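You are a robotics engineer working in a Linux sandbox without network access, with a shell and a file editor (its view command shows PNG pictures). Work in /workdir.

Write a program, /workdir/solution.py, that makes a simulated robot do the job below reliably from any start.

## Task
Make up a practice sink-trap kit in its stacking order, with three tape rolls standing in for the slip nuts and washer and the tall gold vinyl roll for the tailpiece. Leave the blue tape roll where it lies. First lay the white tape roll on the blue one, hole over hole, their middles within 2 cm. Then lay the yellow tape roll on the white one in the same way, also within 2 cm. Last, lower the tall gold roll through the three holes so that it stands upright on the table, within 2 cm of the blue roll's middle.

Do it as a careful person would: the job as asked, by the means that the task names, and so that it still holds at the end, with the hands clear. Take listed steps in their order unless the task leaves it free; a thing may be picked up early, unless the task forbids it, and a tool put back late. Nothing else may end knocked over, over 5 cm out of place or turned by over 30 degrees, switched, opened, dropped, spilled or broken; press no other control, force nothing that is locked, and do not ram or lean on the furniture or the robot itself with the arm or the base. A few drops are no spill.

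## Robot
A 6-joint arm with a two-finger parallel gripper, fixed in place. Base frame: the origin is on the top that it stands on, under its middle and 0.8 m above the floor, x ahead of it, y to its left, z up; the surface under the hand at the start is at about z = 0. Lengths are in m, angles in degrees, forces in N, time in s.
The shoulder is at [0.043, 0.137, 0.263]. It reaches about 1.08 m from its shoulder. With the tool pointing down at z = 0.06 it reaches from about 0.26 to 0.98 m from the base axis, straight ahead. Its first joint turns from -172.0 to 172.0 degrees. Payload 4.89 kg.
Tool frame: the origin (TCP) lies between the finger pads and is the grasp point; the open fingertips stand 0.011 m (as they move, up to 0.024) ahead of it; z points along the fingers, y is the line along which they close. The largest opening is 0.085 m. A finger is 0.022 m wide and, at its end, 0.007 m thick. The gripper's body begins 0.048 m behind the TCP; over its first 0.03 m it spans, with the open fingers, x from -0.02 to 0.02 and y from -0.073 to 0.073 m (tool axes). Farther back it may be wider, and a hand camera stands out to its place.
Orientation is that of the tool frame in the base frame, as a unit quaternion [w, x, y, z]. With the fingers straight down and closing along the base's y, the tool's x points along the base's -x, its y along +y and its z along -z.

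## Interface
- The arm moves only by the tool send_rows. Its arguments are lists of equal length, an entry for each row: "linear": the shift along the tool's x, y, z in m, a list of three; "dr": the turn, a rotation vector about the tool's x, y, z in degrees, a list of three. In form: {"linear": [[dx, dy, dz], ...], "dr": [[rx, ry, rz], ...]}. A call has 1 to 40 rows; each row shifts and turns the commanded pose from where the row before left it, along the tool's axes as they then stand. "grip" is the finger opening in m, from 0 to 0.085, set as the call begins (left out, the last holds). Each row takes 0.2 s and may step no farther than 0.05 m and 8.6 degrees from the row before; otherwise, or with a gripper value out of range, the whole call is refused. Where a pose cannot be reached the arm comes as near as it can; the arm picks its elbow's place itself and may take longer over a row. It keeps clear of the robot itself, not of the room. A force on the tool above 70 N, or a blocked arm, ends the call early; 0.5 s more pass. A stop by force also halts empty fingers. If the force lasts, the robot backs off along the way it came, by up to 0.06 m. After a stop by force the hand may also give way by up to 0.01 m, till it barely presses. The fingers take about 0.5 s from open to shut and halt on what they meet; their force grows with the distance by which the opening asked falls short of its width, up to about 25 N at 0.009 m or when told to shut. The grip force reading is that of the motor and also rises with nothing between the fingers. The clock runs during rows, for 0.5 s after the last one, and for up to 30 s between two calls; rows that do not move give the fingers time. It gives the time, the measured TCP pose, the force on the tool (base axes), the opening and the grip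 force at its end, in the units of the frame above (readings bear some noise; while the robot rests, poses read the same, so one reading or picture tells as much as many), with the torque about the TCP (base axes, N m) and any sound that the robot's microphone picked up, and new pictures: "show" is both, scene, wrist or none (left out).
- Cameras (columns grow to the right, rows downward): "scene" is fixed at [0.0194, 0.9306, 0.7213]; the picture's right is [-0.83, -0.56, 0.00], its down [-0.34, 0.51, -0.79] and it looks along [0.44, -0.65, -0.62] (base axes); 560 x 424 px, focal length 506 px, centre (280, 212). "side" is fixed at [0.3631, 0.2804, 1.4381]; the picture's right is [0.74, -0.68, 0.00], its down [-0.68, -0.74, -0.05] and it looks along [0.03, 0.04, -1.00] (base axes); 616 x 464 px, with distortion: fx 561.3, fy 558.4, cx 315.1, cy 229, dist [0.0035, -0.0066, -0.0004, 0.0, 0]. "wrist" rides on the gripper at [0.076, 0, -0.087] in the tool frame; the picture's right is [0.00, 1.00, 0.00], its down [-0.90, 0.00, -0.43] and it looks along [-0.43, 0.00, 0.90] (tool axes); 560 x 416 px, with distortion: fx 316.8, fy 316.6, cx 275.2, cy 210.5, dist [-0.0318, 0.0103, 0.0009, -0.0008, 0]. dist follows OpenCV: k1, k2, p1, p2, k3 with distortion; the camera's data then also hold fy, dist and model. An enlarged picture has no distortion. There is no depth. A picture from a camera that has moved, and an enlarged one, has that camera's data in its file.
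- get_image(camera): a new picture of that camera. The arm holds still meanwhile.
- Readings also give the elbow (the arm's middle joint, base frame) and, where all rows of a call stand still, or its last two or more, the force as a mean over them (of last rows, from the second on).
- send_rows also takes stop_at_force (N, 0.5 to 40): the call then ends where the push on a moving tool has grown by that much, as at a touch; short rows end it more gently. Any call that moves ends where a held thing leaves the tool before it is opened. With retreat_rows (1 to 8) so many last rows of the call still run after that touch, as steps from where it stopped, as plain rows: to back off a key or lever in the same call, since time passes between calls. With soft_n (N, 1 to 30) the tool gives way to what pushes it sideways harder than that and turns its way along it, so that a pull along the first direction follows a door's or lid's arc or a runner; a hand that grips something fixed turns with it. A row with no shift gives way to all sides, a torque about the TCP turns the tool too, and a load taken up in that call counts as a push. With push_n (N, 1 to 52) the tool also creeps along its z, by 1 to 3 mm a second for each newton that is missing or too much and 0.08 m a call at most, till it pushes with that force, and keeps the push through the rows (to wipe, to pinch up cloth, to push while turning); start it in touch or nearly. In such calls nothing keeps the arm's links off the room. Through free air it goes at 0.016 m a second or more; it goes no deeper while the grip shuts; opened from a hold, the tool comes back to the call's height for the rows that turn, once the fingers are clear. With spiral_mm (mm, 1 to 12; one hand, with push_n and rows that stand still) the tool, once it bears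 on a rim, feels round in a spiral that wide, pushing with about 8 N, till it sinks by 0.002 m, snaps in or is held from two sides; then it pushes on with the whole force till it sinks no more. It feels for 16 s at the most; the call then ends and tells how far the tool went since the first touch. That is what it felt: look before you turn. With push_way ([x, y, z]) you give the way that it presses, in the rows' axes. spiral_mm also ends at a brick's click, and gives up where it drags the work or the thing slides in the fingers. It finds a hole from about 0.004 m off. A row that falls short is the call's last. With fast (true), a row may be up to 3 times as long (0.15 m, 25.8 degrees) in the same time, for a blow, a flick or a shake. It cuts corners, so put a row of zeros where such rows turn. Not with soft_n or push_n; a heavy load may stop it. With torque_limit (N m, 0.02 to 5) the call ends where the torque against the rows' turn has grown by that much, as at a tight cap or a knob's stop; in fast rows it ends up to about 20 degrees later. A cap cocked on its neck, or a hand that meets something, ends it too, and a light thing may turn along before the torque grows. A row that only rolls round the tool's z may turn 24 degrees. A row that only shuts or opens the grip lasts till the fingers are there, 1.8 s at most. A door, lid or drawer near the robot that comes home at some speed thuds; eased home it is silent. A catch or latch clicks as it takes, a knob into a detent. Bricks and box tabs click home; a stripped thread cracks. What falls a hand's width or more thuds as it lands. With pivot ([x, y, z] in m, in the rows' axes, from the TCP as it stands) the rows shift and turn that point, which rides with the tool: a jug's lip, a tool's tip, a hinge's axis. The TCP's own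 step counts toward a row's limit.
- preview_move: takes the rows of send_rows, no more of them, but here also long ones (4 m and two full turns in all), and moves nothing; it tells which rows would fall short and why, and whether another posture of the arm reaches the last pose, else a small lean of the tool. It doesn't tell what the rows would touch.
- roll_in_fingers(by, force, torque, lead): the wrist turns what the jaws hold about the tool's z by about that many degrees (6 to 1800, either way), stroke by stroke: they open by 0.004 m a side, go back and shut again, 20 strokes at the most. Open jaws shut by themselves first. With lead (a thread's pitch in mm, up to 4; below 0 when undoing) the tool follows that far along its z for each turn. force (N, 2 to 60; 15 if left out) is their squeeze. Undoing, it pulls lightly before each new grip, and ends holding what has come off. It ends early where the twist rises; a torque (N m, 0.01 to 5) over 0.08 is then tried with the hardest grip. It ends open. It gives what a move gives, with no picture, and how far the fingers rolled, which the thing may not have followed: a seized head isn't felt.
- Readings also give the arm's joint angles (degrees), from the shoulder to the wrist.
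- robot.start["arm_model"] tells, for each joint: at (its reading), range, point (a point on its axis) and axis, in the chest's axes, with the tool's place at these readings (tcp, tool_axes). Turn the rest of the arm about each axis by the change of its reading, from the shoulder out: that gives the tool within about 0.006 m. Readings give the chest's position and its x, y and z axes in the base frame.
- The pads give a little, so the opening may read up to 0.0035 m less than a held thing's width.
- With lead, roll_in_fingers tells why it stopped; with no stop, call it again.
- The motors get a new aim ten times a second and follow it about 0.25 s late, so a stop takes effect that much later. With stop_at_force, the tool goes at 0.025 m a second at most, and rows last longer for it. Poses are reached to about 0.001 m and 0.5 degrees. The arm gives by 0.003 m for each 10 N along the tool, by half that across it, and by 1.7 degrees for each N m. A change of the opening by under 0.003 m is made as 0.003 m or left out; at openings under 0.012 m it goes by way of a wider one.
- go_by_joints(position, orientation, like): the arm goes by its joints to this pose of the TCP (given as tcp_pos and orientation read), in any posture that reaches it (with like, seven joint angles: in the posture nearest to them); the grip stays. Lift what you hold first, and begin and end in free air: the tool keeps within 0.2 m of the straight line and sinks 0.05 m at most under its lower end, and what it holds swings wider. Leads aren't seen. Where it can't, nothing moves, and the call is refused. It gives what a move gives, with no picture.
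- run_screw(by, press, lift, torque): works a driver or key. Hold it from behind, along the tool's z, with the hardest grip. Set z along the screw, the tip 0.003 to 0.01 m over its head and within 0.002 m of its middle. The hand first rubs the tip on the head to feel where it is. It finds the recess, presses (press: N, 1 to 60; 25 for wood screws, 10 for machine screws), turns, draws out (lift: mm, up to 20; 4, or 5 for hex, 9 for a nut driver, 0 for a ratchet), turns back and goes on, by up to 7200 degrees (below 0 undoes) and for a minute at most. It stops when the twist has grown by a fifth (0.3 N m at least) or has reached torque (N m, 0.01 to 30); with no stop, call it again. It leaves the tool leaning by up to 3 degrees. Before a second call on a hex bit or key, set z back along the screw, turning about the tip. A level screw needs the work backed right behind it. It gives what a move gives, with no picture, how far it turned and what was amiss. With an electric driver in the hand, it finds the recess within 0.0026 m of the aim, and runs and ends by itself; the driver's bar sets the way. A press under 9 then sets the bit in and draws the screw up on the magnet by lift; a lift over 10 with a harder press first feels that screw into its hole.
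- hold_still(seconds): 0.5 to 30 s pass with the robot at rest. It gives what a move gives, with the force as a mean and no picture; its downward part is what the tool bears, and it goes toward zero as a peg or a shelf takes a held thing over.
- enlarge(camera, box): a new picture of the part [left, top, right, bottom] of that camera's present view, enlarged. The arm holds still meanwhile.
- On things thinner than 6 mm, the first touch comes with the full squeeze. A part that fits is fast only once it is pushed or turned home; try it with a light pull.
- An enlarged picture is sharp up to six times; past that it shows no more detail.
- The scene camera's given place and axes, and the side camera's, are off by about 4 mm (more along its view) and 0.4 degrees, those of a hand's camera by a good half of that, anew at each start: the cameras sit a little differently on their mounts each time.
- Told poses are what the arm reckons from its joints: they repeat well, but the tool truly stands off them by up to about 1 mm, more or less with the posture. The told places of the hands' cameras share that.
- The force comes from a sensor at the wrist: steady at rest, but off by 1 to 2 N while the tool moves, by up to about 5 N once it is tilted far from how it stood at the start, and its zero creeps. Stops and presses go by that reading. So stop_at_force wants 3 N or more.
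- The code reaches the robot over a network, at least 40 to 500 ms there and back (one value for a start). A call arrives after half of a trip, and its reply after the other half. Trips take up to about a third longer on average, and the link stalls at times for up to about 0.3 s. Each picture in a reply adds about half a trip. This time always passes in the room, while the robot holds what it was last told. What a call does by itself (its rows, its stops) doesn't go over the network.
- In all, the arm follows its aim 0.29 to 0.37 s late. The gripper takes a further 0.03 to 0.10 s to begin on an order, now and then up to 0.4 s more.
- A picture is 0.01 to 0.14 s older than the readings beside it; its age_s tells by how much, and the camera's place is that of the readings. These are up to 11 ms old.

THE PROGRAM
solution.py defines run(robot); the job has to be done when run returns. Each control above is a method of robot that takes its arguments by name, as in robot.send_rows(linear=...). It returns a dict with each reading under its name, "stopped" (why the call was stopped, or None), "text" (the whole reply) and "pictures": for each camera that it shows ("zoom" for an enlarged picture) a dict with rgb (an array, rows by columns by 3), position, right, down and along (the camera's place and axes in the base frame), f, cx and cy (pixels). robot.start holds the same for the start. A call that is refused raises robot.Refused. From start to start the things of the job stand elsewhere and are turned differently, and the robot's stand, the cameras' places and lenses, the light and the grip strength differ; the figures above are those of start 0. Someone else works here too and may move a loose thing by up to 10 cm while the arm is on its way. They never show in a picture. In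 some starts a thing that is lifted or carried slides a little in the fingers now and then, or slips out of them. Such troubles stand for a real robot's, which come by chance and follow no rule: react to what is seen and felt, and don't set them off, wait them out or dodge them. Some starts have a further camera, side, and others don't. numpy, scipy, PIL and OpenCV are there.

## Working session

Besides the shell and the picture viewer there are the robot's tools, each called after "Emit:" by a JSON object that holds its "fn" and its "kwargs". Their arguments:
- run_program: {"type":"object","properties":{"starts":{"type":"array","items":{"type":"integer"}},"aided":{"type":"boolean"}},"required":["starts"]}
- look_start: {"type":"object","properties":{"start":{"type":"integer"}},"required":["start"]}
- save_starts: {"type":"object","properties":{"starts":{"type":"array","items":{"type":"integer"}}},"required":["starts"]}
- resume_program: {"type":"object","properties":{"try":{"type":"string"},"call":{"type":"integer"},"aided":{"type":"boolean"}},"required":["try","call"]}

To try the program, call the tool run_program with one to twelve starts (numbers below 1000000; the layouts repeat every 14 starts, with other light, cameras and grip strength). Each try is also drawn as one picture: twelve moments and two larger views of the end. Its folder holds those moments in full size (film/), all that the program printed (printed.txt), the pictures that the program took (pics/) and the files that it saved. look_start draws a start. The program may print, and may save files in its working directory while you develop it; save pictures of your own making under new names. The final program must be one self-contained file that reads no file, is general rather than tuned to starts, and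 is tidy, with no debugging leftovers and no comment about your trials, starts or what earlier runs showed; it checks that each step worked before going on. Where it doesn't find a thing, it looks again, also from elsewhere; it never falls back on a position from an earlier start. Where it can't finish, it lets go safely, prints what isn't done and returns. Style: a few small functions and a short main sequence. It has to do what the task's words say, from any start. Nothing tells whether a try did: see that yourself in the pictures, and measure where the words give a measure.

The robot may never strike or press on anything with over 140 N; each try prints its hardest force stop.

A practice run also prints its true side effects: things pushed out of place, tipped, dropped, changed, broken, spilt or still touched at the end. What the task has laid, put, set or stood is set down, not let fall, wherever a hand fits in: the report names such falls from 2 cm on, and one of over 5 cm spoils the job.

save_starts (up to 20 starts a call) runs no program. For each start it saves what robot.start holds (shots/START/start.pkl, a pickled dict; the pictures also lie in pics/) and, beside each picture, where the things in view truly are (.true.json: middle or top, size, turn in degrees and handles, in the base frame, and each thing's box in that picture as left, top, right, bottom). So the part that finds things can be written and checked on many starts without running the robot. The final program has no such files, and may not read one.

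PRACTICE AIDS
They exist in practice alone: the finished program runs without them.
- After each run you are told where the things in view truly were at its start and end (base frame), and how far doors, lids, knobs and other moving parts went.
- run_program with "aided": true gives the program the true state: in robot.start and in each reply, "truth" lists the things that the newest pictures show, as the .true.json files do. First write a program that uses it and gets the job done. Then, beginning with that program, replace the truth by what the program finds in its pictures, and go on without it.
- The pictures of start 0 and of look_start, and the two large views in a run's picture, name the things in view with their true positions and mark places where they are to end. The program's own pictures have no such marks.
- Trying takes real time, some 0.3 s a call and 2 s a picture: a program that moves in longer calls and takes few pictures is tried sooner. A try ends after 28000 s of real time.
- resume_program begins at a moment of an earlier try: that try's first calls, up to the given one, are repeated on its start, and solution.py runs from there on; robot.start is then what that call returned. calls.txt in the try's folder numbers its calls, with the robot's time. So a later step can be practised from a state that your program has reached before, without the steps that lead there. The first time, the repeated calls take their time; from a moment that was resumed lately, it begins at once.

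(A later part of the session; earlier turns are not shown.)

```bash
cd /workdir && cat mk.sh dev_hook.py && sed -n 1,420p src.py
```

```text
cd /workdir
# sh mk.sh dev ['dict(gold=("peek"|"feel_to",(min,max shift),tip))']  -> dev build, optionally with provoked drops
if [ "$1" = dev ]; then cat src.py dev_hook.py | sed "s/_A, _DROP = .*#DROP/_A, _DROP = [], ${2:-dict()}/" > solution.py; else cp src.py solution.py; fi
python3 -m py_compile solution.py


# ================= dev hook =================
import pickle, sys, traceback
_run = run
class _Spy:
    def __init__(self, robot):
        self._r, self.start, self.Refused, self.log, self.pics = robot, robot.start, robot.Refused, [], []
        self.log.append(dict(call="start", stack=[], kw={}, out={k: v for k, v in robot.start.items() if k != "pictures"}))
    def _provoke(self, name, stack, kw):
        arm = _A[0] if _A else None
        if name != "send_rows" or arm is None or not len(arm.load) or arm.held not in _DROP: return None
        where, shift, tip = _DROP[arm.held]
        if where not in stack: return None
        del _DROP[arm.held]
        rng = np.random.default_rng(int(self._r.start["pictures"]["scene"]["rgb"].sum()) + len(_DROP))
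        a, d = rng.uniform(0, 6.283), rng.uniform(*shift)
        if where == "peek":
            n = int(len(kw["linear"]) * rng.uniform(0.3, 0.7)) + 1
            arm.now = self._r.send_rows(linear=kw["linear"][:n], dr=kw["dr"][:n])
        goal = arm.pose + [d * np.cos(a), d * np.sin(a), 0.0 if arm.held == "gold" else 0.03, rng.uniform(-30, 30) * (tip > 0), tip * rng.choice([-1, 1])]
        self._r.send_rows(**arm.rows(arm.line(arm.pose, goal, np.linspace(0, 1, 13)[1:])))
        z = dict(linear=[[0, 0, 0]] * 5, dr=[[0, 0, 0]] * 5)
        self._r.send_rows(grip=0.07 if arm.held == "gold" else 0.044, **z)
        return self._r.send_rows(grip=0, **z)
    def __getattr__(self, name):
        def call(**kw):
            stack = [f.name for f in traceback.extract_stack()[:-1]]
            out = self._provoke(name, stack, kw) or getattr(self._r, name)(**kw)
            stack = stack[stack.index("_main") + 2:] if "_main" in stack else stack
            self.log.append(dict(call=name, stack=stack, kw=kw, out={k: v for k, v in out.items() if k != "pictures"},
                                 pics=out.get("pictures") if _KEEP else None,
                                 things={n: (t.top.copy(), np.array(t.axis)) for n, t in _T[0].things.items()} if _T else {}))
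            return out
        return call
_T, _KEEP = [], True
_A, _DROP = [], {}  #DROP
_ainit = Arm.__init__
def _new_ainit(self, *a):
    _ainit(self, *a); _A[:] = [self]
Arm.__init__ = _new_ainit
_init = Table.__init__
def _new_init(self, *a):
    _init(self, *a); _T[:] = [self]
Table.__init__ = _new_init
def _main(spy):
    _run(spy)
def run(robot):
    spy = _Spy(robot)
    try:
        _main(spy)
    finally:
        pickle.dump(dict(log=spy.log, heights=_T[0].heights.astype("f2") if _T else None), open("log.pkl", "wb"))
"""Lay the white and the yellow tape roll on the blue one and stand the gold roll in their holes.

A pose of the hand is [x, y, z, yaw, lean]: the TCP, the heading of the hand camera, and the
lean of the fingers about their closing line (degrees). Leaning keeps the pads upright, so it
adds reach and takes the arm round obstacles without tilting what is held.
"""
from collections import namedtuple
from itertools import islice, product

import cv2
import numpy as np
from scipy.ndimage import gaussian_filter1d, map_coordinates, maximum_filter
from scipy.optimize import least_squares
from scipy.spatial import cKDTree
from scipy.spatial.transform import Rotation

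ROLL_RADIUS, ROLL_CORE, ROLL_HOLE, ROLL_HEIGHT = 0.056, 0.041, 0.038, 0.025
ROLL_WALL = (ROLL_RADIUS + ROLL_HOLE) / 2
TUBE_RADIUS, TUBE_HOLE, TUBE_HEIGHT = 0.0225, 0.0183, 0.305
ROLLS = ("blue", "white", "yellow")
ORDER = (*ROLLS, "gold")
# Warmth is log(red / blue), relative to the table: the tape's range, and its step to the card core.
TAPE = {"blue": (-3.0, -0.45, 0.4), "white": (-0.13, 0.11, 0.12), "yellow": (0.9, 4.0, -0.3)}

UP = np.array([0.0, 0.0, 1.0])
OPEN, STRADDLE = 0.085, 0.044
TUBE_GRIP = 0.02  # how far below its top the gold roll is held
VIEW_HEIGHT, HOVER = 0.44, 0.11
CENTRED = 0.014  # how far a placed thing may seem to be off its seat
BLOCKED = 1000  # the cost from which a pose is ruled out
ROUNDS = 10
MAP_CELL, MAP_REACH = 0.01, 1.4
STAND_POLE, STAND_PLATE = (-0.085, -0.16), ((-0.12, -0.22), (0.165, 0.13))
# Balls (x, y, z, radius in the tool frame) that enclose the hand, its box and its camera.
HAND = np.array(
    [(0, side * y, z, r) for y, z, r in ((0.026, 0.008, 0.013), (0.04, -0.025, 0.02), (0.05, -0.06, 0.025))
     for side in (1, -1)]
    + [(0, 0, z, 0.045) for z in np.arange(-0.08, -0.27, -0.04)]
    + [(-0.042, 0, -0.08, 0.032), (0.085, 0, -0.095, 0.03)])

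Thing = namedtuple("Thing", "top axis")  # the middle of its top face, and its axis


class Trouble(Exception):
    """A step did not work out."""


def unit(v):
    return v / np.linalg.norm(v, axis=-1, keepdims=True)


def dot(a, b):
    return np.sum(a * b, axis=-1)


def apart(a, b):
    """The distance between points, seen from above."""
    return np.linalg.norm(np.asarray(a)[..., :2] - np.asarray(b)[..., :2], axis=-1)


def off_segment(points, start, end):
    """The distance of points from the line between start and end."""
    way = end - start
    share = np.clip((points - start) @ way / (way @ way + 1e-9), 0, 1)
    return np.linalg.norm(points - start - share[..., None] * way, axis=-1)


def ramp(value, start, end):
    return np.clip((value - start) / (end - start), 0, 1)


def spokes(count, axis=UP):
    """Unit vectors all round an axis."""
    angle = np.linspace(0, 2 * np.pi, count, endpoint=False)[:, None]
    first = unit(np.cross(axis, [1, 0, 0] if abs(axis[0]) < 0.9 else [0, 1, 0]))
    return np.cos(angle) * first + np.sin(angle) * np.cross(axis, first)


def frames(poses):
    """The tool's axes, as columns, for poses."""
    turns = Rotation.from_euler("ZY", poses[..., 3:].reshape(-1, 2) * [1, -1], degrees=True)
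    return (turns.as_matrix() * [-1, 1, -1]).reshape(*poses.shape[:-1], 3, 3)


def raised(pose, by):
    return pose + [0, 0, by, 0, 0]


# ---------------------------------------------------------------- seeing

class View:
    """A picture that can be read at points of the room."""

    def __init__(self, picture):
        self.picture, self.eye, self.rgb = picture, picture["position"], picture["rgb"]
        logs = np.log(self.rgb.astype(np.float32) + 6)
        warmth, light = logs[..., 0] - logs[..., 2], logs[..., 1]
        grey = (abs(warmth) < 0.25) & (light > np.percentile(light, 40))
        self.warmth = warmth - (np.median(warmth[grey]) if grey.any() else 0)
        self.light = light - np.percentile(light, 70)

    def pixels(self, points):
        p, ray = self.picture, points - self.eye
        depth = np.maximum(ray @ p["along"], 1e-3)
        x, y = ray @ p["right"] / depth, ray @ p["down"] / depth
        k1, k2, p1, p2, k3 = p.get("dist", np.zeros(5))
        q = np.minimum(x * x + y * y, 2)
        gain = 1 + q * (k1 + q * (k2 + q * k3))
        return (p["cx"] + p["f"] * (x * gain + 2 * p1 * x * y + p2 * (q + 2 * x * x)),
                p["cy"] + p.get("fy", p["f"]) * (y * gain + 2 * p2 * x * y + p1 * (q + 2 * y * y)))

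    def read(self, layer, points):
        """A layer's values at points; NaN outside the picture."""
        u, v = self.pixels(points)
        return map_coordinates(layer, [v, u], order=1, cval=np.nan)

    def at_height(self, point, height):
        """The point at this height that shows at the same place."""
        ray = point - self.eye
        return np.r_[self.eye[:2] + ray[:2] * (height - self.eye[2]) / ray[2], height]

    def floor_points(self, height, stride):
        """Points at this height, about one for every stride pixels."""
        p = self.picture
        v, u = np.mgrid[0:self.rgb.shape[0]:stride, 0:self.rgb.shape[1]:stride].reshape(2, -1, 1)
        rays = p["along"] + ((u - p["cx"]) * p["right"] + (v - p["cy"]) * p["down"]) / p["f"]
        rays = rays[rays[:, 2] < -0.1]
        points = self.eye + rays * (height - self.eye[2]) / rays[:, 2:]
        return points[(apart(points, [0, 0]) < 1.3) & (apart(points, [0, 0]) > 0.2)]


def roll_score(view, colour, tops, axis=UP, count=24):
    """The share of a roll's top face, tape round a card core, that shows at these places."""
    low, high, step = TAPE[colour]
    ring = lambda layer, radius: view.read(layer, tops[..., None, :] + radius * spokes(count, axis))
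    tape, core = ring(view.warmth, 0.0475), ring(view.warmth, 0.038)
    match = ramp(tape, low - 0.05, low) * ramp(tape, high + 0.05, high) * ramp(core - tape, step / 4, step)
    if colour == "white":
        light = ring(view.light, 0.0475)
        match *= ramp(light, -0.6, -0.3) * ramp(light - ring(view.light, 0.038), 0, 0.15)
        match *= ramp(light - ring(view.light, 0.062), -0.12, 0.02)
    return np.nan_to_num(match).mean(-1)


def foot_outline(view, feet, axes, angles):
    """Directions across the gold roll, and out of its foot's outline at these angles, as a view shows it."""
    sight = unit(feet - view.eye)
    across, fan = unit(np.cross(axes, sight)), np.radians(angles)[:, None]
    return across, np.sin(fan) * across + np.cos(fan) * np.cross(across, sight)


def tube_score(view, feet, axes=UP):
    """The share of the gold roll's outline that shows if it runs from these feet along these axes."""
    def edge(points, out):
        inner, outer = (view.read(view.warmth, points + TUBE_RADIUS * share * out) for share in (0.6, 1.45))
        return np.nan_to_num(ramp(inner, 0.3, 0.6) * ramp(inner - outer, 0.1, 0.35))

    feet, axes = feet[..., None, :], axes[..., None, :]
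    spine = feet + axes * np.linspace(0.012, TUBE_HEIGHT - 0.012, 12)[:, None]
    across, out = foot_outline(view, feet, axes, [-50, -25, 0, 25, 50])
    return np.minimum(edge(spine, across), edge(spine, -across)).mean(-1) * (0.7 + 0.3 * edge(feet, out).mean(-1))


def rim_score(view, tops):
    """The share of the gold roll's open end, a tan rim round a dark hole, that shows at these places."""
    ring = lambda layer, radius: view.read(layer, tops[..., None, :] + radius * spokes(16))
    match = ramp(ring(view.light, 0.0204) - ring(view.light, 0.015), 0.2, 0.6)
    match *= ramp(ring(view.warmth, 0.0204), 0.05, 0.2) * ramp(ring(view.light, 0.008), -0.3, -0.7)
    return np.nan_to_num(match).mean(-1)


def best_place(score, places):
    """The middle of the best patch of these places, and its score."""
    if not len(places):
        return np.zeros(3), 0.0
    scores = score(places)
    patch = (scores >= 0.95 * scores.max()) & (apart(places, places[scores.argmax()]) < 0.04)
    return places[patch].mean(0), scores.max()


def around(point, radius, step):
    x, y = np.meshgrid(*[np.arange(-radius, radius + step / 2, step)] * 2)
    inside = np.hypot(x, y) <= radius
    return point + np.c_[x[inside], y[inside], 0 * x[inside]]


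def edge_rays(view, name, thing, span):
    """Rays to the edge between tape and core, or between the gold roll's rim and hole."""
    radius = TUBE_HOLE if name == "gold" else ROLL_CORE
    out = spokes(72, thing.axis)
    points = thing.top + out[:, None] * (radius + np.linspace(-span, span, 33))[:, None]
    if name == "gold":
        profile, least, valid = view.read(view.light, points), 0.3, True
    else:
        low, high, step = TAPE[name]
        tape, light = (view.read(layer, thing.top + 0.049 * out) for layer in (view.warmth, view.light))
        profile, least = -np.minimum((view.read(view.warmth, points) - tape[:, None]) / step, 2.5), 0.7
        valid = (tape > low) & (tape < high) & (light > -1.3)
    slope = np.nan_to_num(gaussian_filter1d(profile, 2, order=1))
    peak = slope.argmax(1)
    valid &= (peak > 1) & (peak < 31) & (np.clip(slope, 0, None).sum(1) > least)
    return unit(points[np.arange(72), peak][valid] - view.eye), radius


def fit_circle(view, name, thing, free):
    """Fit the first so many of x, y, height and the two tilts of a thing's top to its edge."""
    def moved(d):
        d = np.r_[d, np.zeros(5 - free)]
        return Thing(thing.top + d[:3], unit(thing.axis + [d[3], d[4], 0]))

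    def misses(d):
        top, axis = moved(d)
        hits = view.eye + rays * ((top - view.eye) @ axis / (rays @ axis))[:, None]
        return np.r_[np.linalg.norm(hits - top, axis=1) - radius, 0.002 * d[3:]]

    for span in (0.007, 0.006, 0.004, 0.004):
        rays, radius = edge_rays(view, name, thing, span)
        if len(rays) >= 6 * free:
            thing = moved(least_squares(misses, np.zeros(free), loss="cauchy", f_scale=0.0007).x)
    return thing


def stereo_points(left, right, step=0.002):
    """Points of the room from two hand-camera views taken side by side."""
    baseline = np.linalg.norm(right.eye - left.eye)
    across = unit((right.eye - left.eye) * [1, 1, 0])
    ahead = np.cross(UP, across)
    s, t = np.meshgrid(np.arange(-0.72, 0.6, step), np.arange(-0.6, 0.6, step))
    ground = left.eye * [1, 1, 0] + s[..., None] * across + t[..., None] * ahead
    flat, shown = [], []
    for view in (left, right):
        u, v = np.float32(view.pixels(ground))
        rows, columns = view.rgb.shape[:2]
        flat.append(cv2.remap(view.rgb, u, v, cv2.INTER_LINEAR, borderMode=cv2.BORDER_REPLICATE))
        shown.append((u > 4) & (u < columns - 5) & (v > 3) & (v < 0.59 * rows))  # above the fingers
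    used = shown[0].any(1)
    matcher = cv2.StereoSGBM_create(-28, 96, 7, P1=1200, P2=7000, disp12MaxDiff=1, uniquenessRatio=15,
                                    speckleWindowSize=120, speckleRange=1, mode=cv2.STEREO_SGBM_MODE_HH)
    shift = matcher.compute(flat[0][used], flat[1][used]) / 16
    partner = np.clip(np.arange(s.shape[1]) - shift, 0, s.shape[1] - 1).astype(int)
    good = (shift > -28) & (shift * step > -0.8 * baseline) & shown[0][used]
    good &= np.take_along_axis(shown[1][used], partner, 1)
    ground, shift = ground[used][good], shift[good, None] * step
    return ground + (left.eye - ground) * shift / (baseline + shift)


class Table:
    """What is known of the table: the four things, and the height of everything else."""

    def __init__(self):
        self.things = {}
        self.laid = set()  # what the hand has set down on its seat
        self.watched = None  # the gold roll's foot as the scene camera has it
        self.cells = np.stack(np.meshgrid(*[np.arange(-MAP_REACH, MAP_REACH, MAP_CELL)] * 2, indexing="ij"), -1)
        self.heights = np.full(self.cells.shape[:2], -np.inf)

    def add_points(self, points):
        index = np.rint((points[:, :2] + MAP_REACH) / MAP_CELL).astype(int)
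        inside = ((index >= 0) & (index < len(self.cells))).all(1)
        cell, z = np.ravel_multi_index(index[inside].T, self.heights.shape), points[inside, 2]
        order = np.lexsort((z, cell))
        cell, z = cell[order], z[order]
        backed = cell[:-5] == cell[5:]  # a height counts once six points of its cell reach it
        np.maximum.at(self.heights.ravel(), cell[:-5][backed], z[:-5][backed])
        self.heights[apart(self.cells, [0, 0]) < 0.27] = -np.inf
        self.heights[((self.cells > STAND_PLATE[0]) & (self.cells < STAND_PLATE[1])).all(-1)] = 0.1

    def distance(self, name, points):
        """How far points are from a thing's outline, seen from above."""
        top, axis = self.things[name]
        length, radius = (TUBE_HEIGHT, TUBE_RADIUS) if name == "gold" else (0, ROLL_RADIUS)
        return off_segment(points[..., :2], top[:2], (top - length * axis)[:2]) - radius

    def fallen(self, name):
        return name == "gold" and self.things[name].axis[2] < 0.5

    def under(self, name):
        """The cells that a thing takes up in the map."""
        return self.distance(name, self.cells) < (0.033 if name == "gold" else 0.018)

    def take(self, name):
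        """Note that a thing has left its place."""
        self.heights[self.under(name)] = 0
        return self.things.pop(name)

    def obstacles(self, without):
        """A tree of points that fill the clutter and the tape rolls."""
        tall = self.heights > 0.024
        for name in self.things:
            tall &= ~self.under(name)
        levels = [np.c_[self.cells[tall], self.heights[tall] - drop] for drop in np.arange(0, 0.45, 0.015)]
        levels += [thing.top + ROLL_RADIUS * spokes(24, thing.axis) for name, thing in self.things.items()
                   if name in ROLLS and name not in without]
        points = np.vstack(levels)
        return cKDTree(points[points[:, 2] > 0])

    def resting_height(self, name, top):
        """How high a tape roll's top is if it lies flat here, on the table or on an earlier roll."""
        return ROLL_HEIGHT + max((thing.top[2] for other, thing in self.things.items()
                                  if other in ROLLS[:ROLLS.index(name)] and apart(thing.top, top) < 0.05), default=0)

    def seat(self, name):
        """Where a thing's top is to be in the finished kit."""
        under = ORDER[:ORDER.index(name)]
        middle = np.mean([self.things[other].top[:2] for other in under], axis=0)
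        return np.r_[middle, TUBE_HEIGHT if name == "gold" else (len(under) + 1) * ROLL_HEIGHT]

    def seated(self, name):
        if name not in self.laid or not set(ORDER[:ORDER.index(name)]) <= self.laid | {"blue"}:
            return False
        top, axis = self.things[name]
        return np.linalg.norm(top - self.seat(name)) < CENTRED and axis[2] == 1


# ---------------------------------------------------------------- moving

class Arm:
    """The robot, with a model of its links."""

    def __init__(self, robot):
        self.robot, self.now = robot, robot.start
        model = robot.start["arm_model"]
        points, axes, tcp = (np.array(model[key]) for key in ("point", "axis", "tcp"))
        self.base = points[0] + robot.start["chest position"]
        self.upper_arm, self.forearm = np.linalg.norm(np.cross(points[[3, 4]] - points[[1, 3]], axes[1]), axis=1)
        self.offset = (points[5] - points[0]) @ axes[1]
        self.wrist, self.hand = abs(axes[[5, 6]] @ (tcp - points[5]))
        self.load = np.zeros((0, 4))  # balls round what is held
        self.held = self.grasp = None

    @property
    def frame(self):
        return Rotation.from_quat(np.roll(self.now["orientation"], -1)).as_matrix()

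    @property
    def pose(self):
        x, y, z = self.frame.T
        return np.r_[self.now["tcp_pos"], np.degrees([np.arctan2(-y[0], y[1]), np.arctan2(-x[2], -z[2])])]

    def to_polar(self, pose):
        """A pose as radius, bearing, height, yaw from the bearing, and lean."""
        bearing = np.degrees(np.arctan2(*(pose[:2] - self.base[:2])[::-1]))
        return np.array([apart(pose, self.base), bearing, pose[2], (pose[3] - bearing + 195) % 360 - 195, pose[4]])

    def from_polar(self, polar):
        radius, bearing, z, twist, lean = np.asarray(polar, float).T
        return np.stack([self.base[0] + radius * np.cos(np.radians(bearing)),
                         self.base[1] + radius * np.sin(np.radians(bearing)), z, bearing + twist, lean], -1)

    def posture(self, poses):
        """For each pose: balls round hand, load and links, their radii, and a cost for nearing the arm's limits."""
        axes = frames(poses)
        centre = poses[:, :3] - self.hand * axes[..., 2]
        x, y, _ = (centre - self.base).T
        swing = np.arctan2(y, x) - np.arcsin(np.minimum(self.offset / np.hypot(x, y), 1))
        out = np.c_[np.cos(swing), np.sin(swing), 0 * swing]
        side = np.cross(UP, out)
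        link = unit(np.cross(axes[..., 2], side))
        wrist = centre - self.wrist * link
        reach, rise = dot(wrist - self.base, out), wrist[:, 2] - self.base[2]
        a, b, c = self.upper_arm, self.forearm, np.hypot(reach, rise)
        bend = np.degrees(np.arccos(np.clip((c * c - a * a - b * b) / (2 * a * b), -1, 1)))
        lift = np.arctan2(rise, reach) + np.arccos(np.clip((c * c + a * a - b * b) / (2 * a * c), -1, 1))
        elbow = self.base + a * (np.cos(lift)[:, None] * out + np.sin(lift)[:, None] * UP)
        roll = np.degrees(np.arctan2(dot(axes[..., 1], link), dot(axes[..., 1], np.cross(link, axes[..., 2]))))

        held = np.vstack([HAND, self.load])
        balls, radii = [poses[:, None, :3] + held[:, :3] @ axes.transpose(0, 2, 1)], list(held[:, 3])
        for start, end, count, radius in (
                (centre, wrist, 3, 0.05), (wrist + 0.02 * side, wrist - 0.14 * side, 5, 0.055),
                (wrist - 0.12 * side, elbow, 12, 0.05), (elbow + 0.138 * side, self.base + 0.138 * side, 8, 0.062),
                (elbow, elbow + 0.16 * side, 5, 0.07)):
            balls.append(np.linspace(start, end, count, axis=1))
            radii += [radius] * count
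        balls, radii = np.concatenate(balls, 1), np.array(radii)
        pole = (apart(balls, STAND_POLE) - radii).min(1)
        possible = (bend > 9) & (bend < 156) & (abs(roll) < 166) & (abs(swing) < np.radians(165)) & (pole > 0.02)
        possible &= (balls[:, 6:len(HAND), 2] - HAND[6:, 3]).min(1) > 0.005
        possible &= (balls[:, len(HAND):, 2] > 0.008).all(1)
        limits = np.array([ramp(bend, 25, 9), ramp(bend, 148, 156), ramp(abs(roll), 150, 166), ramp(pole, 0.06, 0.02)])
        return balls, radii, np.where(possible, 3 * np.sum(limits ** 2, axis=0), 10 * BLOCKED)

    def line(self, start, goal, shares):
        a, b = self.to_polar(start), self.to_polar(goal)
        return self.from_polar(a + (b - a) * np.asarray(shares)[:, None])

    def rows(self, poses):
        """The rows that take the tool from where it is through these poses."""
        places = np.vstack([self.now["tcp_pos"], poses[:, :3]])
        turns = Rotation.from_matrix(np.concatenate([[self.frame], frames(poses)]))
        back = turns[:-1].inv()
        return {"linear": back.apply(np.diff(places, axis=0)).tolist(),
                "dr": (back * turns[1:]).as_rotvec(degrees=True).tolist()}

    def send(self, rows, **options):
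        self.now = self.robot.send_rows(**rows, **options)
        if len(self.load) and (self.now["finger_gap"] < 0.008 or "left the tool" in self.now["text"]):
            self.load = self.load[:0]
            raise Trouble(f"the {self.held} roll slipped out of the fingers")

    def glide(self, goal, **options):
        """Go straight to a pose, easing in and out; slower with something in the hand."""
        step = 0.025 if len(self.load) else 0.04
        while True:
            way = self.line(self.pose, goal, np.linspace(0, 1, 11))
            rows = self.rows(way[1:])
            count = np.pi / 2 * max(10 * np.linalg.norm(rows["linear"], axis=1).max() / step,
                                    10 * np.linalg.norm(rows["dr"], axis=1).max() / 7)
            share = min(1, 35 / max(count, 1))
            ease = np.sin(np.linspace(0, np.pi / 2, int(count * share) + 3)[1:]) ** 2
            self.send(self.rows(self.line(self.pose, goal, share * np.r_[ease, 1, 1])), **options)
            if self.now["stopped"]:
                raise Trouble(f"a move was stopped: {self.now['stopped']}")
            if share == 1:
                break
        if np.linalg.norm(self.pose[:3] - goal[:3]) > 0.012:
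            raise Trouble("the arm fell short of a pose")

    def feel_to(self, goal, step, force):
        """Creep to a pose, and tell whether something was touched first."""
```

```bash
cd /workdir && sed -n 420,900p src.py
```

```text
        """Creep to a pose, and tell whether something was touched first."""
        count = int(min(np.linalg.norm(goal[:3] - self.pose[:3]) / step, 39)) + 1
        self.send(self.rows(self.line(self.pose, goal, np.linspace(0, 1, count + 1)[1:])), stop_at_force=force)
        return bool(self.now["stopped"])

    def grip(self, opening):
        self.send({"linear": [[0, 0, 0]] * 4, "dr": [[0, 0, 0]] * 4}, grip=opening)
        return self.now["finger_gap"]

    def view(self, camera="wrist"):
        return View(self.robot.get_image(camera=camera)["pictures"][camera])


def pose_costs(arm, table, poses, without=()):
    """How near each pose comes to the gold roll, the clutter and the end of the reach."""
    balls, radii, cost = arm.posture(poses)
    possible = cost < BLOCKED
    gaps = table.obstacles(without).query(balls[possible], distance_upper_bound=0.11)[0] - radii
    cost[possible] += np.sum(np.clip((0.03 - gaps) / 0.015, 0, 4) ** 2 + 30 * ramp(gaps, 0.008, -0.008), axis=1)
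    if "gold" in table.things and "gold" not in without:
        top, axis = table.things["gold"]
        gap = (off_segment(balls, top, top - TUBE_HEIGHT * axis) - radii - TUBE_RADIUS).min(1)
        cost += np.clip((0.065 - gap) / 0.015, 0, None) ** 2 + BLOCKED * np.clip((0.02 - gap) / 0.015, 0, None) ** 2
    return cost


def plan_way(arm, table, goal, dice):
    """The corners of a clear way to a pose: straight if that will do, else the best of many detours."""
    def rate(ways):
        poses = arm.from_polar(np.linspace(ways[:, :-1], ways[:, 1:], 24, axis=2).reshape(-1, 5)).reshape(len(ways), -1, 5)
        steps = np.linalg.norm(np.diff(poses, axis=1) * [1, 1, 1, 0.002, 0.003], axis=2)
        costs = pose_costs(arm, table, poses.reshape(-1, 5)).reshape(len(ways), -1)
        return costs, np.sum((costs[:, 1:] + 2) * steps, axis=1)

    ends = np.array([arm.to_polar(arm.pose), arm.to_polar(goal)])
    costs = rate(np.linspace(*ends, 4)[None])[0][0]
    if costs.max() <= min(max(costs[0], costs[-1]) + 2, BLOCKED):
        return [goal]
    shares = np.c_[np.zeros(150), dice.uniform([0, 0.5], [0.5, 1], (150, 2)), np.ones(150)]
    ways = ends[0] + shares[..., None] * (ends[1] - ends[0])
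    ways[:, 1:3, 2] += dice.uniform(0, 0.35, (150, 1))
    for spread in (1, 1, 0.6, 0.3):
        ways[1:, 1:3] += spread * dice.normal(size=ways[1:, 1:3].shape) * [0.06, 5, 0.05, 12, 0]
        ways[..., 2] = np.clip(ways[..., 2], ends[:, 2].min(), 0.56)
        costs, totals = rate(ways)
        ways = np.repeat(ways[[totals.argmin()]], 60, axis=0)
    return list(arm.from_polar(ways[0, 1:])) if costs[totals.argmin(), 4:].max() < BLOCKED else []


def travel(arm, table, goal):
    """Go to a pose by a clear way that the arm can follow."""
    dice = np.random.default_rng(0)
    for _ in range(3):
        corners = plan_way(arm, table, goal, dice)
        legs = [arm.line(a, b, np.linspace(0, 1, 14)[1:]) for a, b in zip([arm.pose, *corners], corners)]
        if legs and "would fall short" not in arm.robot.preview_move(**arm.rows(np.vstack(legs)))["text"]:
            for corner in corners:
                arm.glide(corner)
            return
    raise Trouble("there is no clear way for the arm")


# ---------------------------------------------------------------- looking

def spot(view, name):
    """Search a whole view for a thing on the table; give the best match and its score."""
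    if name != "gold":
        top, score = best_place(lambda tops: roll_score(view, name, tops), view.floor_points(ROLL_HEIGHT, 2))
        return Thing(top, UP), score
    found = []
    for axis in (UP, *spokes(120)):
        feet = view.floor_points(0 if axis[2] else TUBE_RADIUS, 3)
        middle = view.read(view.warmth, feet + axis * TUBE_HEIGHT * np.array([0.1, 0.5, 0.9])[:, None, None])
        foot, score = best_place(lambda feet: tube_score(view, feet, axis), feet[(middle > 0.5).all(0)])
        found.append((Thing(foot + TUBE_HEIGHT * axis, axis), score))
    return max(found, key=lambda pair: pair[1])


def measure(table, view, name, close=True):
    """Find a thing near its last place; a close view also gives a tape roll's height and tilt."""
    def match(top, axis, radius):
        score = lambda tops: rim_score(view, tops) if name == "gold" else roll_score(view, name, tops, axis)
        top, best = best_place(score, around(top, radius, 0.0025))
        return Thing(top, axis), best

    thing, best = match(*table.things[name], 0.13)
    if close and name != "gold" and best < 0.8:
        axes = [UP, *unit(UP + 0.25 * spokes(8)), *unit(UP + 0.55 * spokes(10))]
        thing, best = max((match(view.at_height(thing.top, height), axis, 0.03)
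                           for height in (0.025, 0.04, 0.06, 0.08) for axis in axes), key=lambda pair: pair[1])
    if best < 0.4:
        return False
    if name != "gold":
        thing = fit_circle(view, name, thing, 5 if close else 2)
        height = table.resting_height(name, thing.top)
        if thing.axis[2] > np.cos(np.radians(7)) and (abs(thing.top[2] - height) < 0.017 or not close):
            thing = Thing(view.at_height(thing.top, height), UP)
    table.take(name)
    table.things[name] = fit_circle(view, name, thing, 2)
    return True


def look_down(arm, table, radius, bearing):
    """Map the heights round a place from a pair of views, and give one of them."""
    stand = np.clip(radius - 0.06, 0.47, 0.74)
    lean = np.clip(np.degrees(np.arctan2(radius - stand, VIEW_HEIGHT)) - 6, -22, 20)
    pose = arm.from_polar([stand, bearing, VIEW_HEIGHT, 0, lean])
    shift = np.r_[0.032 * frames(pose)[:, 1], 0, 0]
    travel(arm, table, pose - shift)
    left = arm.view()
    arm.glide(pose + shift)
    right = arm.view()
    table.add_points(stereo_points(left, right))
    return right


def locate(arm, table, name):
    """Look at a thing's last place from above; tell whether it is there or near."""
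    top, axis = table.things[name]
    view = look_down(arm, table, *arm.to_polar(np.r_[top - table.fallen(name) * axis * TUBE_HEIGHT / 2, 0, 0])[:2])
    if not table.fallen(name):
        return measure(table, view, name, close=False)
    table.things[name], score = spot(view, name)
    return score > 0.6


def search(arm, table, name):
    """Find a thing with the fixed cameras, or else from one place after another."""
    def views():
        here = arm.to_polar(arm.pose)[:2]
        yield from (arm.view(camera) for camera in arm.robot.start["pictures"] if camera != "wrist")
        middle = arm.to_polar(np.r_[arm.robot.start["tcp_pos"], 0, 0])[1] + 15
        for station in (here, *product((0.62, 0.9, 0.36), middle + np.array([0, 30, -30]))):
            yield look_down(arm, table, *station)

    table.things.pop(name, None)
    for view in views():
        thing, score = spot(view, name)
        if score > 0.45:
            table.things[name] = thing
            if locate(arm, table, name):
                return
            del table.things[name]
    raise Trouble(f"the {name} roll is not to be found")


def survey(arm, table):
    """Make sure of the four things, from the top of the kit down, and map the heights round them."""
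    for name in reversed(ORDER):
        covered = name in table.things and any(
            apart(table.things[upper].top, table.things[name].top) < 0.08 for upper in ROLLS[ORDER.index(name) + 1:])
        if not covered and not (name in table.things and locate(arm, table, name)):
            search(arm, table, name)
    if table.watched is None:
        bearings = [arm.to_polar(np.r_[thing.top, 0, 0])[1] for thing in table.things.values()]
        for station in ((0.33, np.mean(bearings)), (0.36, min(bearings) - 25), (0.62, min(bearings) - 15)):
            look_down(arm, table, *station)
    table.watched = table.things["gold"].top - TUBE_HEIGHT * UP
    watch_tube(arm, table, follow=False)


def watch_tube(arm, table, follow=True):
    """Follow the standing gold roll with the scene camera; tell whether it has been moved."""
    if table.fallen("gold"):
        return False
    view, old = arm.view("scene"), table.watched
    new, score = best_place(lambda feet: tube_score(view, feet), around(old, 0.13, 0.005))
    moved = follow and score > 0.5 and apart(new, old) > 0.02 and score > tube_score(view, old) + 0.15
    if moved:
        table.things["gold"] = Thing(table.take("gold").top + new - old, UP)
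    if moved or not follow and score > 0.5:
        table.watched = new
    return moved


def hang(arm):
    """By how many degrees of lean the held gold roll hangs off the vertical, from the edge of its foot."""
    view, tips = arm.view(), np.arange(16, -16, -0.1)
    down = frames(np.c_[np.tile(arm.pose[:4], (len(tips), 1)), tips])[:, None, :, 2]
    feet = arm.pose[:3] + (TUBE_HEIGHT - TUBE_GRIP) * down
    outline = feet + TUBE_RADIUS * foot_outline(view, feet, -down, [-30, -15, 0, 15, 30])[1]
    steps = sum(abs(gaussian_filter1d(view.read(layer, outline), 4, axis=0, order=1)) for layer in (view.warmth, view.light))
    steps = np.nan_to_num(np.median(steps, axis=1))
    first = np.argmax(steps > 0.02)
    return tips[first + steps[first:first + 12].argmax()] if steps[first] > 0.02 else 0


# ---------------------------------------------------------------- handling

YAWS, LEANS, SIDES = np.arange(-180, 180, 6), np.arange(-44, 45, 4), (-1, 1)
GRASPS = np.stack(np.meshgrid(YAWS, LEANS, SIDES, indexing="ij"), -1).astype(float)


def fingertip_drop(lean):
    """How far the shut fingers reach below the TCP, and a margin."""
    return 0.023 * np.cos(np.radians(lean)) + 0.011 * np.sin(np.radians(abs(lean))) + 0.003


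def grasp_poses(name, thing, grasps):
    """Poses for grasps (yaw, lean against the thing's axis, side): on a tape roll's wall, or round the gold roll."""
    yaw, lean, side = np.atleast_2d(grasps).T
    forward = thing.axis[0] * np.cos(np.radians(yaw)) + thing.axis[1] * np.sin(np.radians(yaw))
    poses = np.c_[np.tile(thing.top, (len(yaw), 1)), yaw, np.degrees(np.arctan2(-forward, thing.axis[2]))]
    if name == "gold":
        reach = np.outer(TUBE_GRIP + 0.01 * np.sin(np.radians(abs(lean))), UP)
    else:
        reach = np.c_[0.012 * np.sin(np.radians(lean)), ROLL_WALL * side, ROLL_HEIGHT - fingertip_drop(lean)]
    poses += np.c_[dot(frames(poses), reach[:, None]), 0 * lean, lean]
    poses[:, 2] = np.maximum(poses[:, 2], fingertip_drop(poses[:, 4]) - 0.002)
    return poses


def grasp_costs(arm, table, name, thing, grasps):
    """How awkward grasps are; the pads have to lie along the thing's axis."""
    poses = grasp_poses(name, thing, grasps.reshape(-1, 3))
    twist = (poses[:, 3] - arm.to_polar(np.r_[thing.top, 0, 0])[1] + 195) % 360 - 180
    near = [other for other, (top, _) in table.things.items() if other == name or apart(top, thing.top) < 0.03]
    cost = pose_costs(arm, table, poses, near) + sum(arm.posture(raised(poses, by))[2] / 2 for by in (0.06, HOVER))
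    cost += (poses[:, 4] / 28) ** 2 + (twist / 250) ** 2 + (frames(poses)[..., 1] @ thing.axis / 0.04) ** 2
    return cost.reshape(grasps.shape[:-1])


def choose_grasp(arm, table, name, goal):
    """The grasp that suits both the thing's place and its goal, or None; either end of a fallen roll can be its top."""
    top, axis = table.things[name]
    ends = [Thing(top, axis), Thing(top - TUBE_HEIGHT * axis, -axis)][:1 + table.fallen(name)]
    cost = np.array([grasp_costs(arm, table, name, end, GRASPS) for end in ends])
    cost += grasp_costs(arm, table, name, Thing(goal, UP), GRASPS).min(0)
    end, *grasp = np.unravel_index(cost.argmin(), cost.shape)
    table.things[name] = ends[end]
    return GRASPS[tuple(grasp)].copy() if cost.min() < BLOCKED / 3 else None


def turn_grasp(arm, table, name, goal):
    """Choose the yaw at which the held thing is best set down; tell whether one will do."""
    grasps = np.array([[yaw, *arm.grasp[1:]] for yaw in YAWS])
    cost = grasp_costs(arm, table, name, Thing(goal, UP), grasps)
    arm.grasp = grasps[cost.argmin()]
    return cost.min() < BLOCKED


def release(arm):
    arm.load = arm.load[:0]
    arm.grip(min(arm.now["finger_gap"] + 0.026, OPEN))
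    arm.glide(raised(arm.pose, HOVER))
    arm.grip(OPEN)


def pick(arm, table, name, goal):
    """Take a thing, with a grasp that will do at its goal too, and lift it."""
    for _ in range(5):
        grasp, seen = choose_grasp(arm, table, name, goal), table.things[name]
        if grasp is None:
            raise Trouble(f"there is no clear grasp on the {name} roll")
        travel(arm, table, raised(grasp_poses(name, seen, grasp)[0], HOVER))
        if not (table.fallen(name) or measure(table, arm.view(), name)):
            raise Trouble(f"the {name} roll is no longer there")
        thing = table.things[name]
        if apart(seen.top, thing.top) < 0.015 and seen.axis @ thing.axis > 0.995 and (
                name == "gold" or not watch_tube(arm, table)):
            break
    else:
        raise Trouble(f"the {name} roll does not stay put")
    pose = grasp_poses(name, thing, grasp)[0]
    opening, width = (OPEN, 2 * TUBE_RADIUS) if name == "gold" else (STRADDLE, ROLL_RADIUS - ROLL_HOLE)
    arm.glide(raised(pose, 0.05), grip=opening)
    arm.feel_to(pose, 0.004, 5)
    if arm.pose[2] - pose[2] > 0.008 or abs(arm.grip(0) - width) > 0.008:
        release(arm)
        raise Trouble(f"the fingers did not shut on the {name} roll")
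    if name == "gold":
        balls, radius = np.linspace(thing.top, thing.top - (TUBE_HEIGHT - 0.02) * thing.axis, 10), 0.025
    else:
        balls, radius = thing.top - 0.0125 * thing.axis + 0.045 * spokes(12, thing.axis), 0.015
    arm.load = np.c_[(balls - pose[:3]) @ frames(pose), np.full(len(balls), radius)]
    arm.held, arm.grasp = name, grasp
    table.laid.discard(name)
    table.take(name)
    arm.glide(raised(pose, HOVER))


def set_down(arm, table, goal, slack=0.022):
    """Lower the held thing and let it go if it comes to stand within the slack above its goal; tell whether it did."""
    for _ in range(3):
        pose = grasp_poses(arm.held, Thing(goal, UP), arm.grasp)[0]
        hover = raised(pose, HOVER if arm.held == "gold" else 0.07)
        travel(arm, table, hover)
        tip = hang(arm) if arm.held == "gold" else 0
        if abs(tip) < 1.2:
            break
        arm.grasp[1] -= tip
    else:
        return False
    touched = arm.feel_to(raised(pose, 0.006), 0.003, 4) or arm.feel_to(raised(pose, -0.008), 0.001, 3)
    if not touched or arm.pose[2] - pose[2] > slack:
        arm.glide(hover)
        return False
    table.things[arm.held] = Thing(goal, UP)
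    release(arm)
    return True


def peek(arm, table, top):
    """Take a view of a tape roll's top past the held thing."""
    yaw, lean, side = arm.grasp
    if arm.held == "gold":
        poses = raised(grasp_poses("gold", Thing(table.seat("gold"), UP), arm.grasp), HOVER)
    else:
        poses = np.array([np.r_[top - frames(np.r_[top, yaw + turn, lean]) @ [x, 0.03 * side, z], yaw + turn, lean]
                          for turn in (0, 20, -20, 40, -40, 70, -70) for z in (0.15, 0.2) for x in (0.04, 0, 0.08)])
    travel(arm, table, poses[np.argmin(pose_costs(arm, table, poses) + 0.2 * np.arange(len(poses)))])
    return arm.view()


def assemble(arm, table, name):
    """Bring a thing to its seat and check that it sits there."""
    base = ORDER[ORDER.index(name) - 1]
    pick(arm, table, name, table.seat(name))
    for _ in range(4):
        seen = table.things[base]
        turn_grasp(arm, table, name, table.seat(name))
        view = peek(arm, table, seen.top)
        if not measure(table, view, base, close=name != "gold") or base != "blue" and not table.seated(base):
            raise Trouble(f"the {base} roll is no longer in its place")
        moved = name != "gold" and watch_tube(arm, table) or apart(seen.top, table.things[base].top) > 0.015
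        if not moved and set_down(arm, table, table.seat(name)):
            table.laid.add(name)
            break
    if not (name in table.laid and measure(table, arm.view(), name) and table.seated(name)):
        raise Trouble(f"the {name} roll did not come to its seat")


def free_places(arm, table, name):
    """Tops for a thing on bare table, the smoothest and nearest that are out of the others' way first."""
    rough = maximum_filter(np.minimum(abs(table.heights), 1), footprint=apart(np.indices((13, 13)).T, [6, 6]) < 6.5)
    places = table.cells[rough < 0.024]
    cost = 30 * rough[rough < 0.024] + apart(places, arm.pose) + 3 * (abs(apart(places, arm.base) - 0.65) > 0.2)
    for other in set(table.things) - {name}:
        cost += 10 * (table.distance(other, places) < 0.1)
        cost -= 3 * np.minimum(off_segment(places, arm.base[:2], table.things[other].top[:2]), 0.22)
    while len(places) and np.isfinite(cost.min()):
        place = places[cost.argmin()]
        yield np.r_[place, TUBE_HEIGHT if name == "gold" else ROLL_HEIGHT]
        cost[apart(places, place) < 0.08] = np.inf


def put_aside(arm, table):
    """Set the held thing down on bare table."""
    for goal in islice(free_places(arm, table, arm.held), 8):
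        if turn_grasp(arm, table, arm.held, goal) and set_down(arm, table, goal, slack=0.04):
            return
    raise Trouble(f"there is no free place for the {arm.held} roll")


def clear_way(arm, table, name):
    """Move later things aside that lie on this one or its seat, or bar every grasp; stand a fallen roll up."""
    for other in reversed(ORDER[ORDER.index(name):]):
        if other == name:
            move = table.fallen(name)
        else:
            move = table.distance(other, np.array([table.seat(name), table.things[name].top])).min() < ROLL_RADIUS
            move |= other == "gold" and choose_grasp(arm, table, name, table.seat(name)) is None
        if move:
            pick(arm, table, other, next(free_places(arm, table, other), table.things[other].top))
            put_aside(arm, table)
            survey(arm, table)


def run(robot):
    arm, table = Arm(robot), Table()
    for attempt in range(ROUNDS + 1):
        try:
            if len(arm.load):
                put_aside(arm, table)
            elif arm.pose[2] < VIEW_HEIGHT - 0.06:
                release(arm)
            if attempt == ROUNDS:
                break
            arm.grip(OPEN)
            survey(arm, table)
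            for name in ORDER[1:]:
                if not table.seated(name):
                    clear_way(arm, table, name)
                    assemble(arm, table, name)
            arm.glide(raised(arm.pose, 0.05))
            print("Done: the kit is made up.")
            return
        except (Trouble, robot.Refused) as trouble:
            print("Trouble:", trouble)
    print("Not done:", ", ".join(f"the {name} roll is not in place" for name in ORDER[1:] if name not in table.laid))
```

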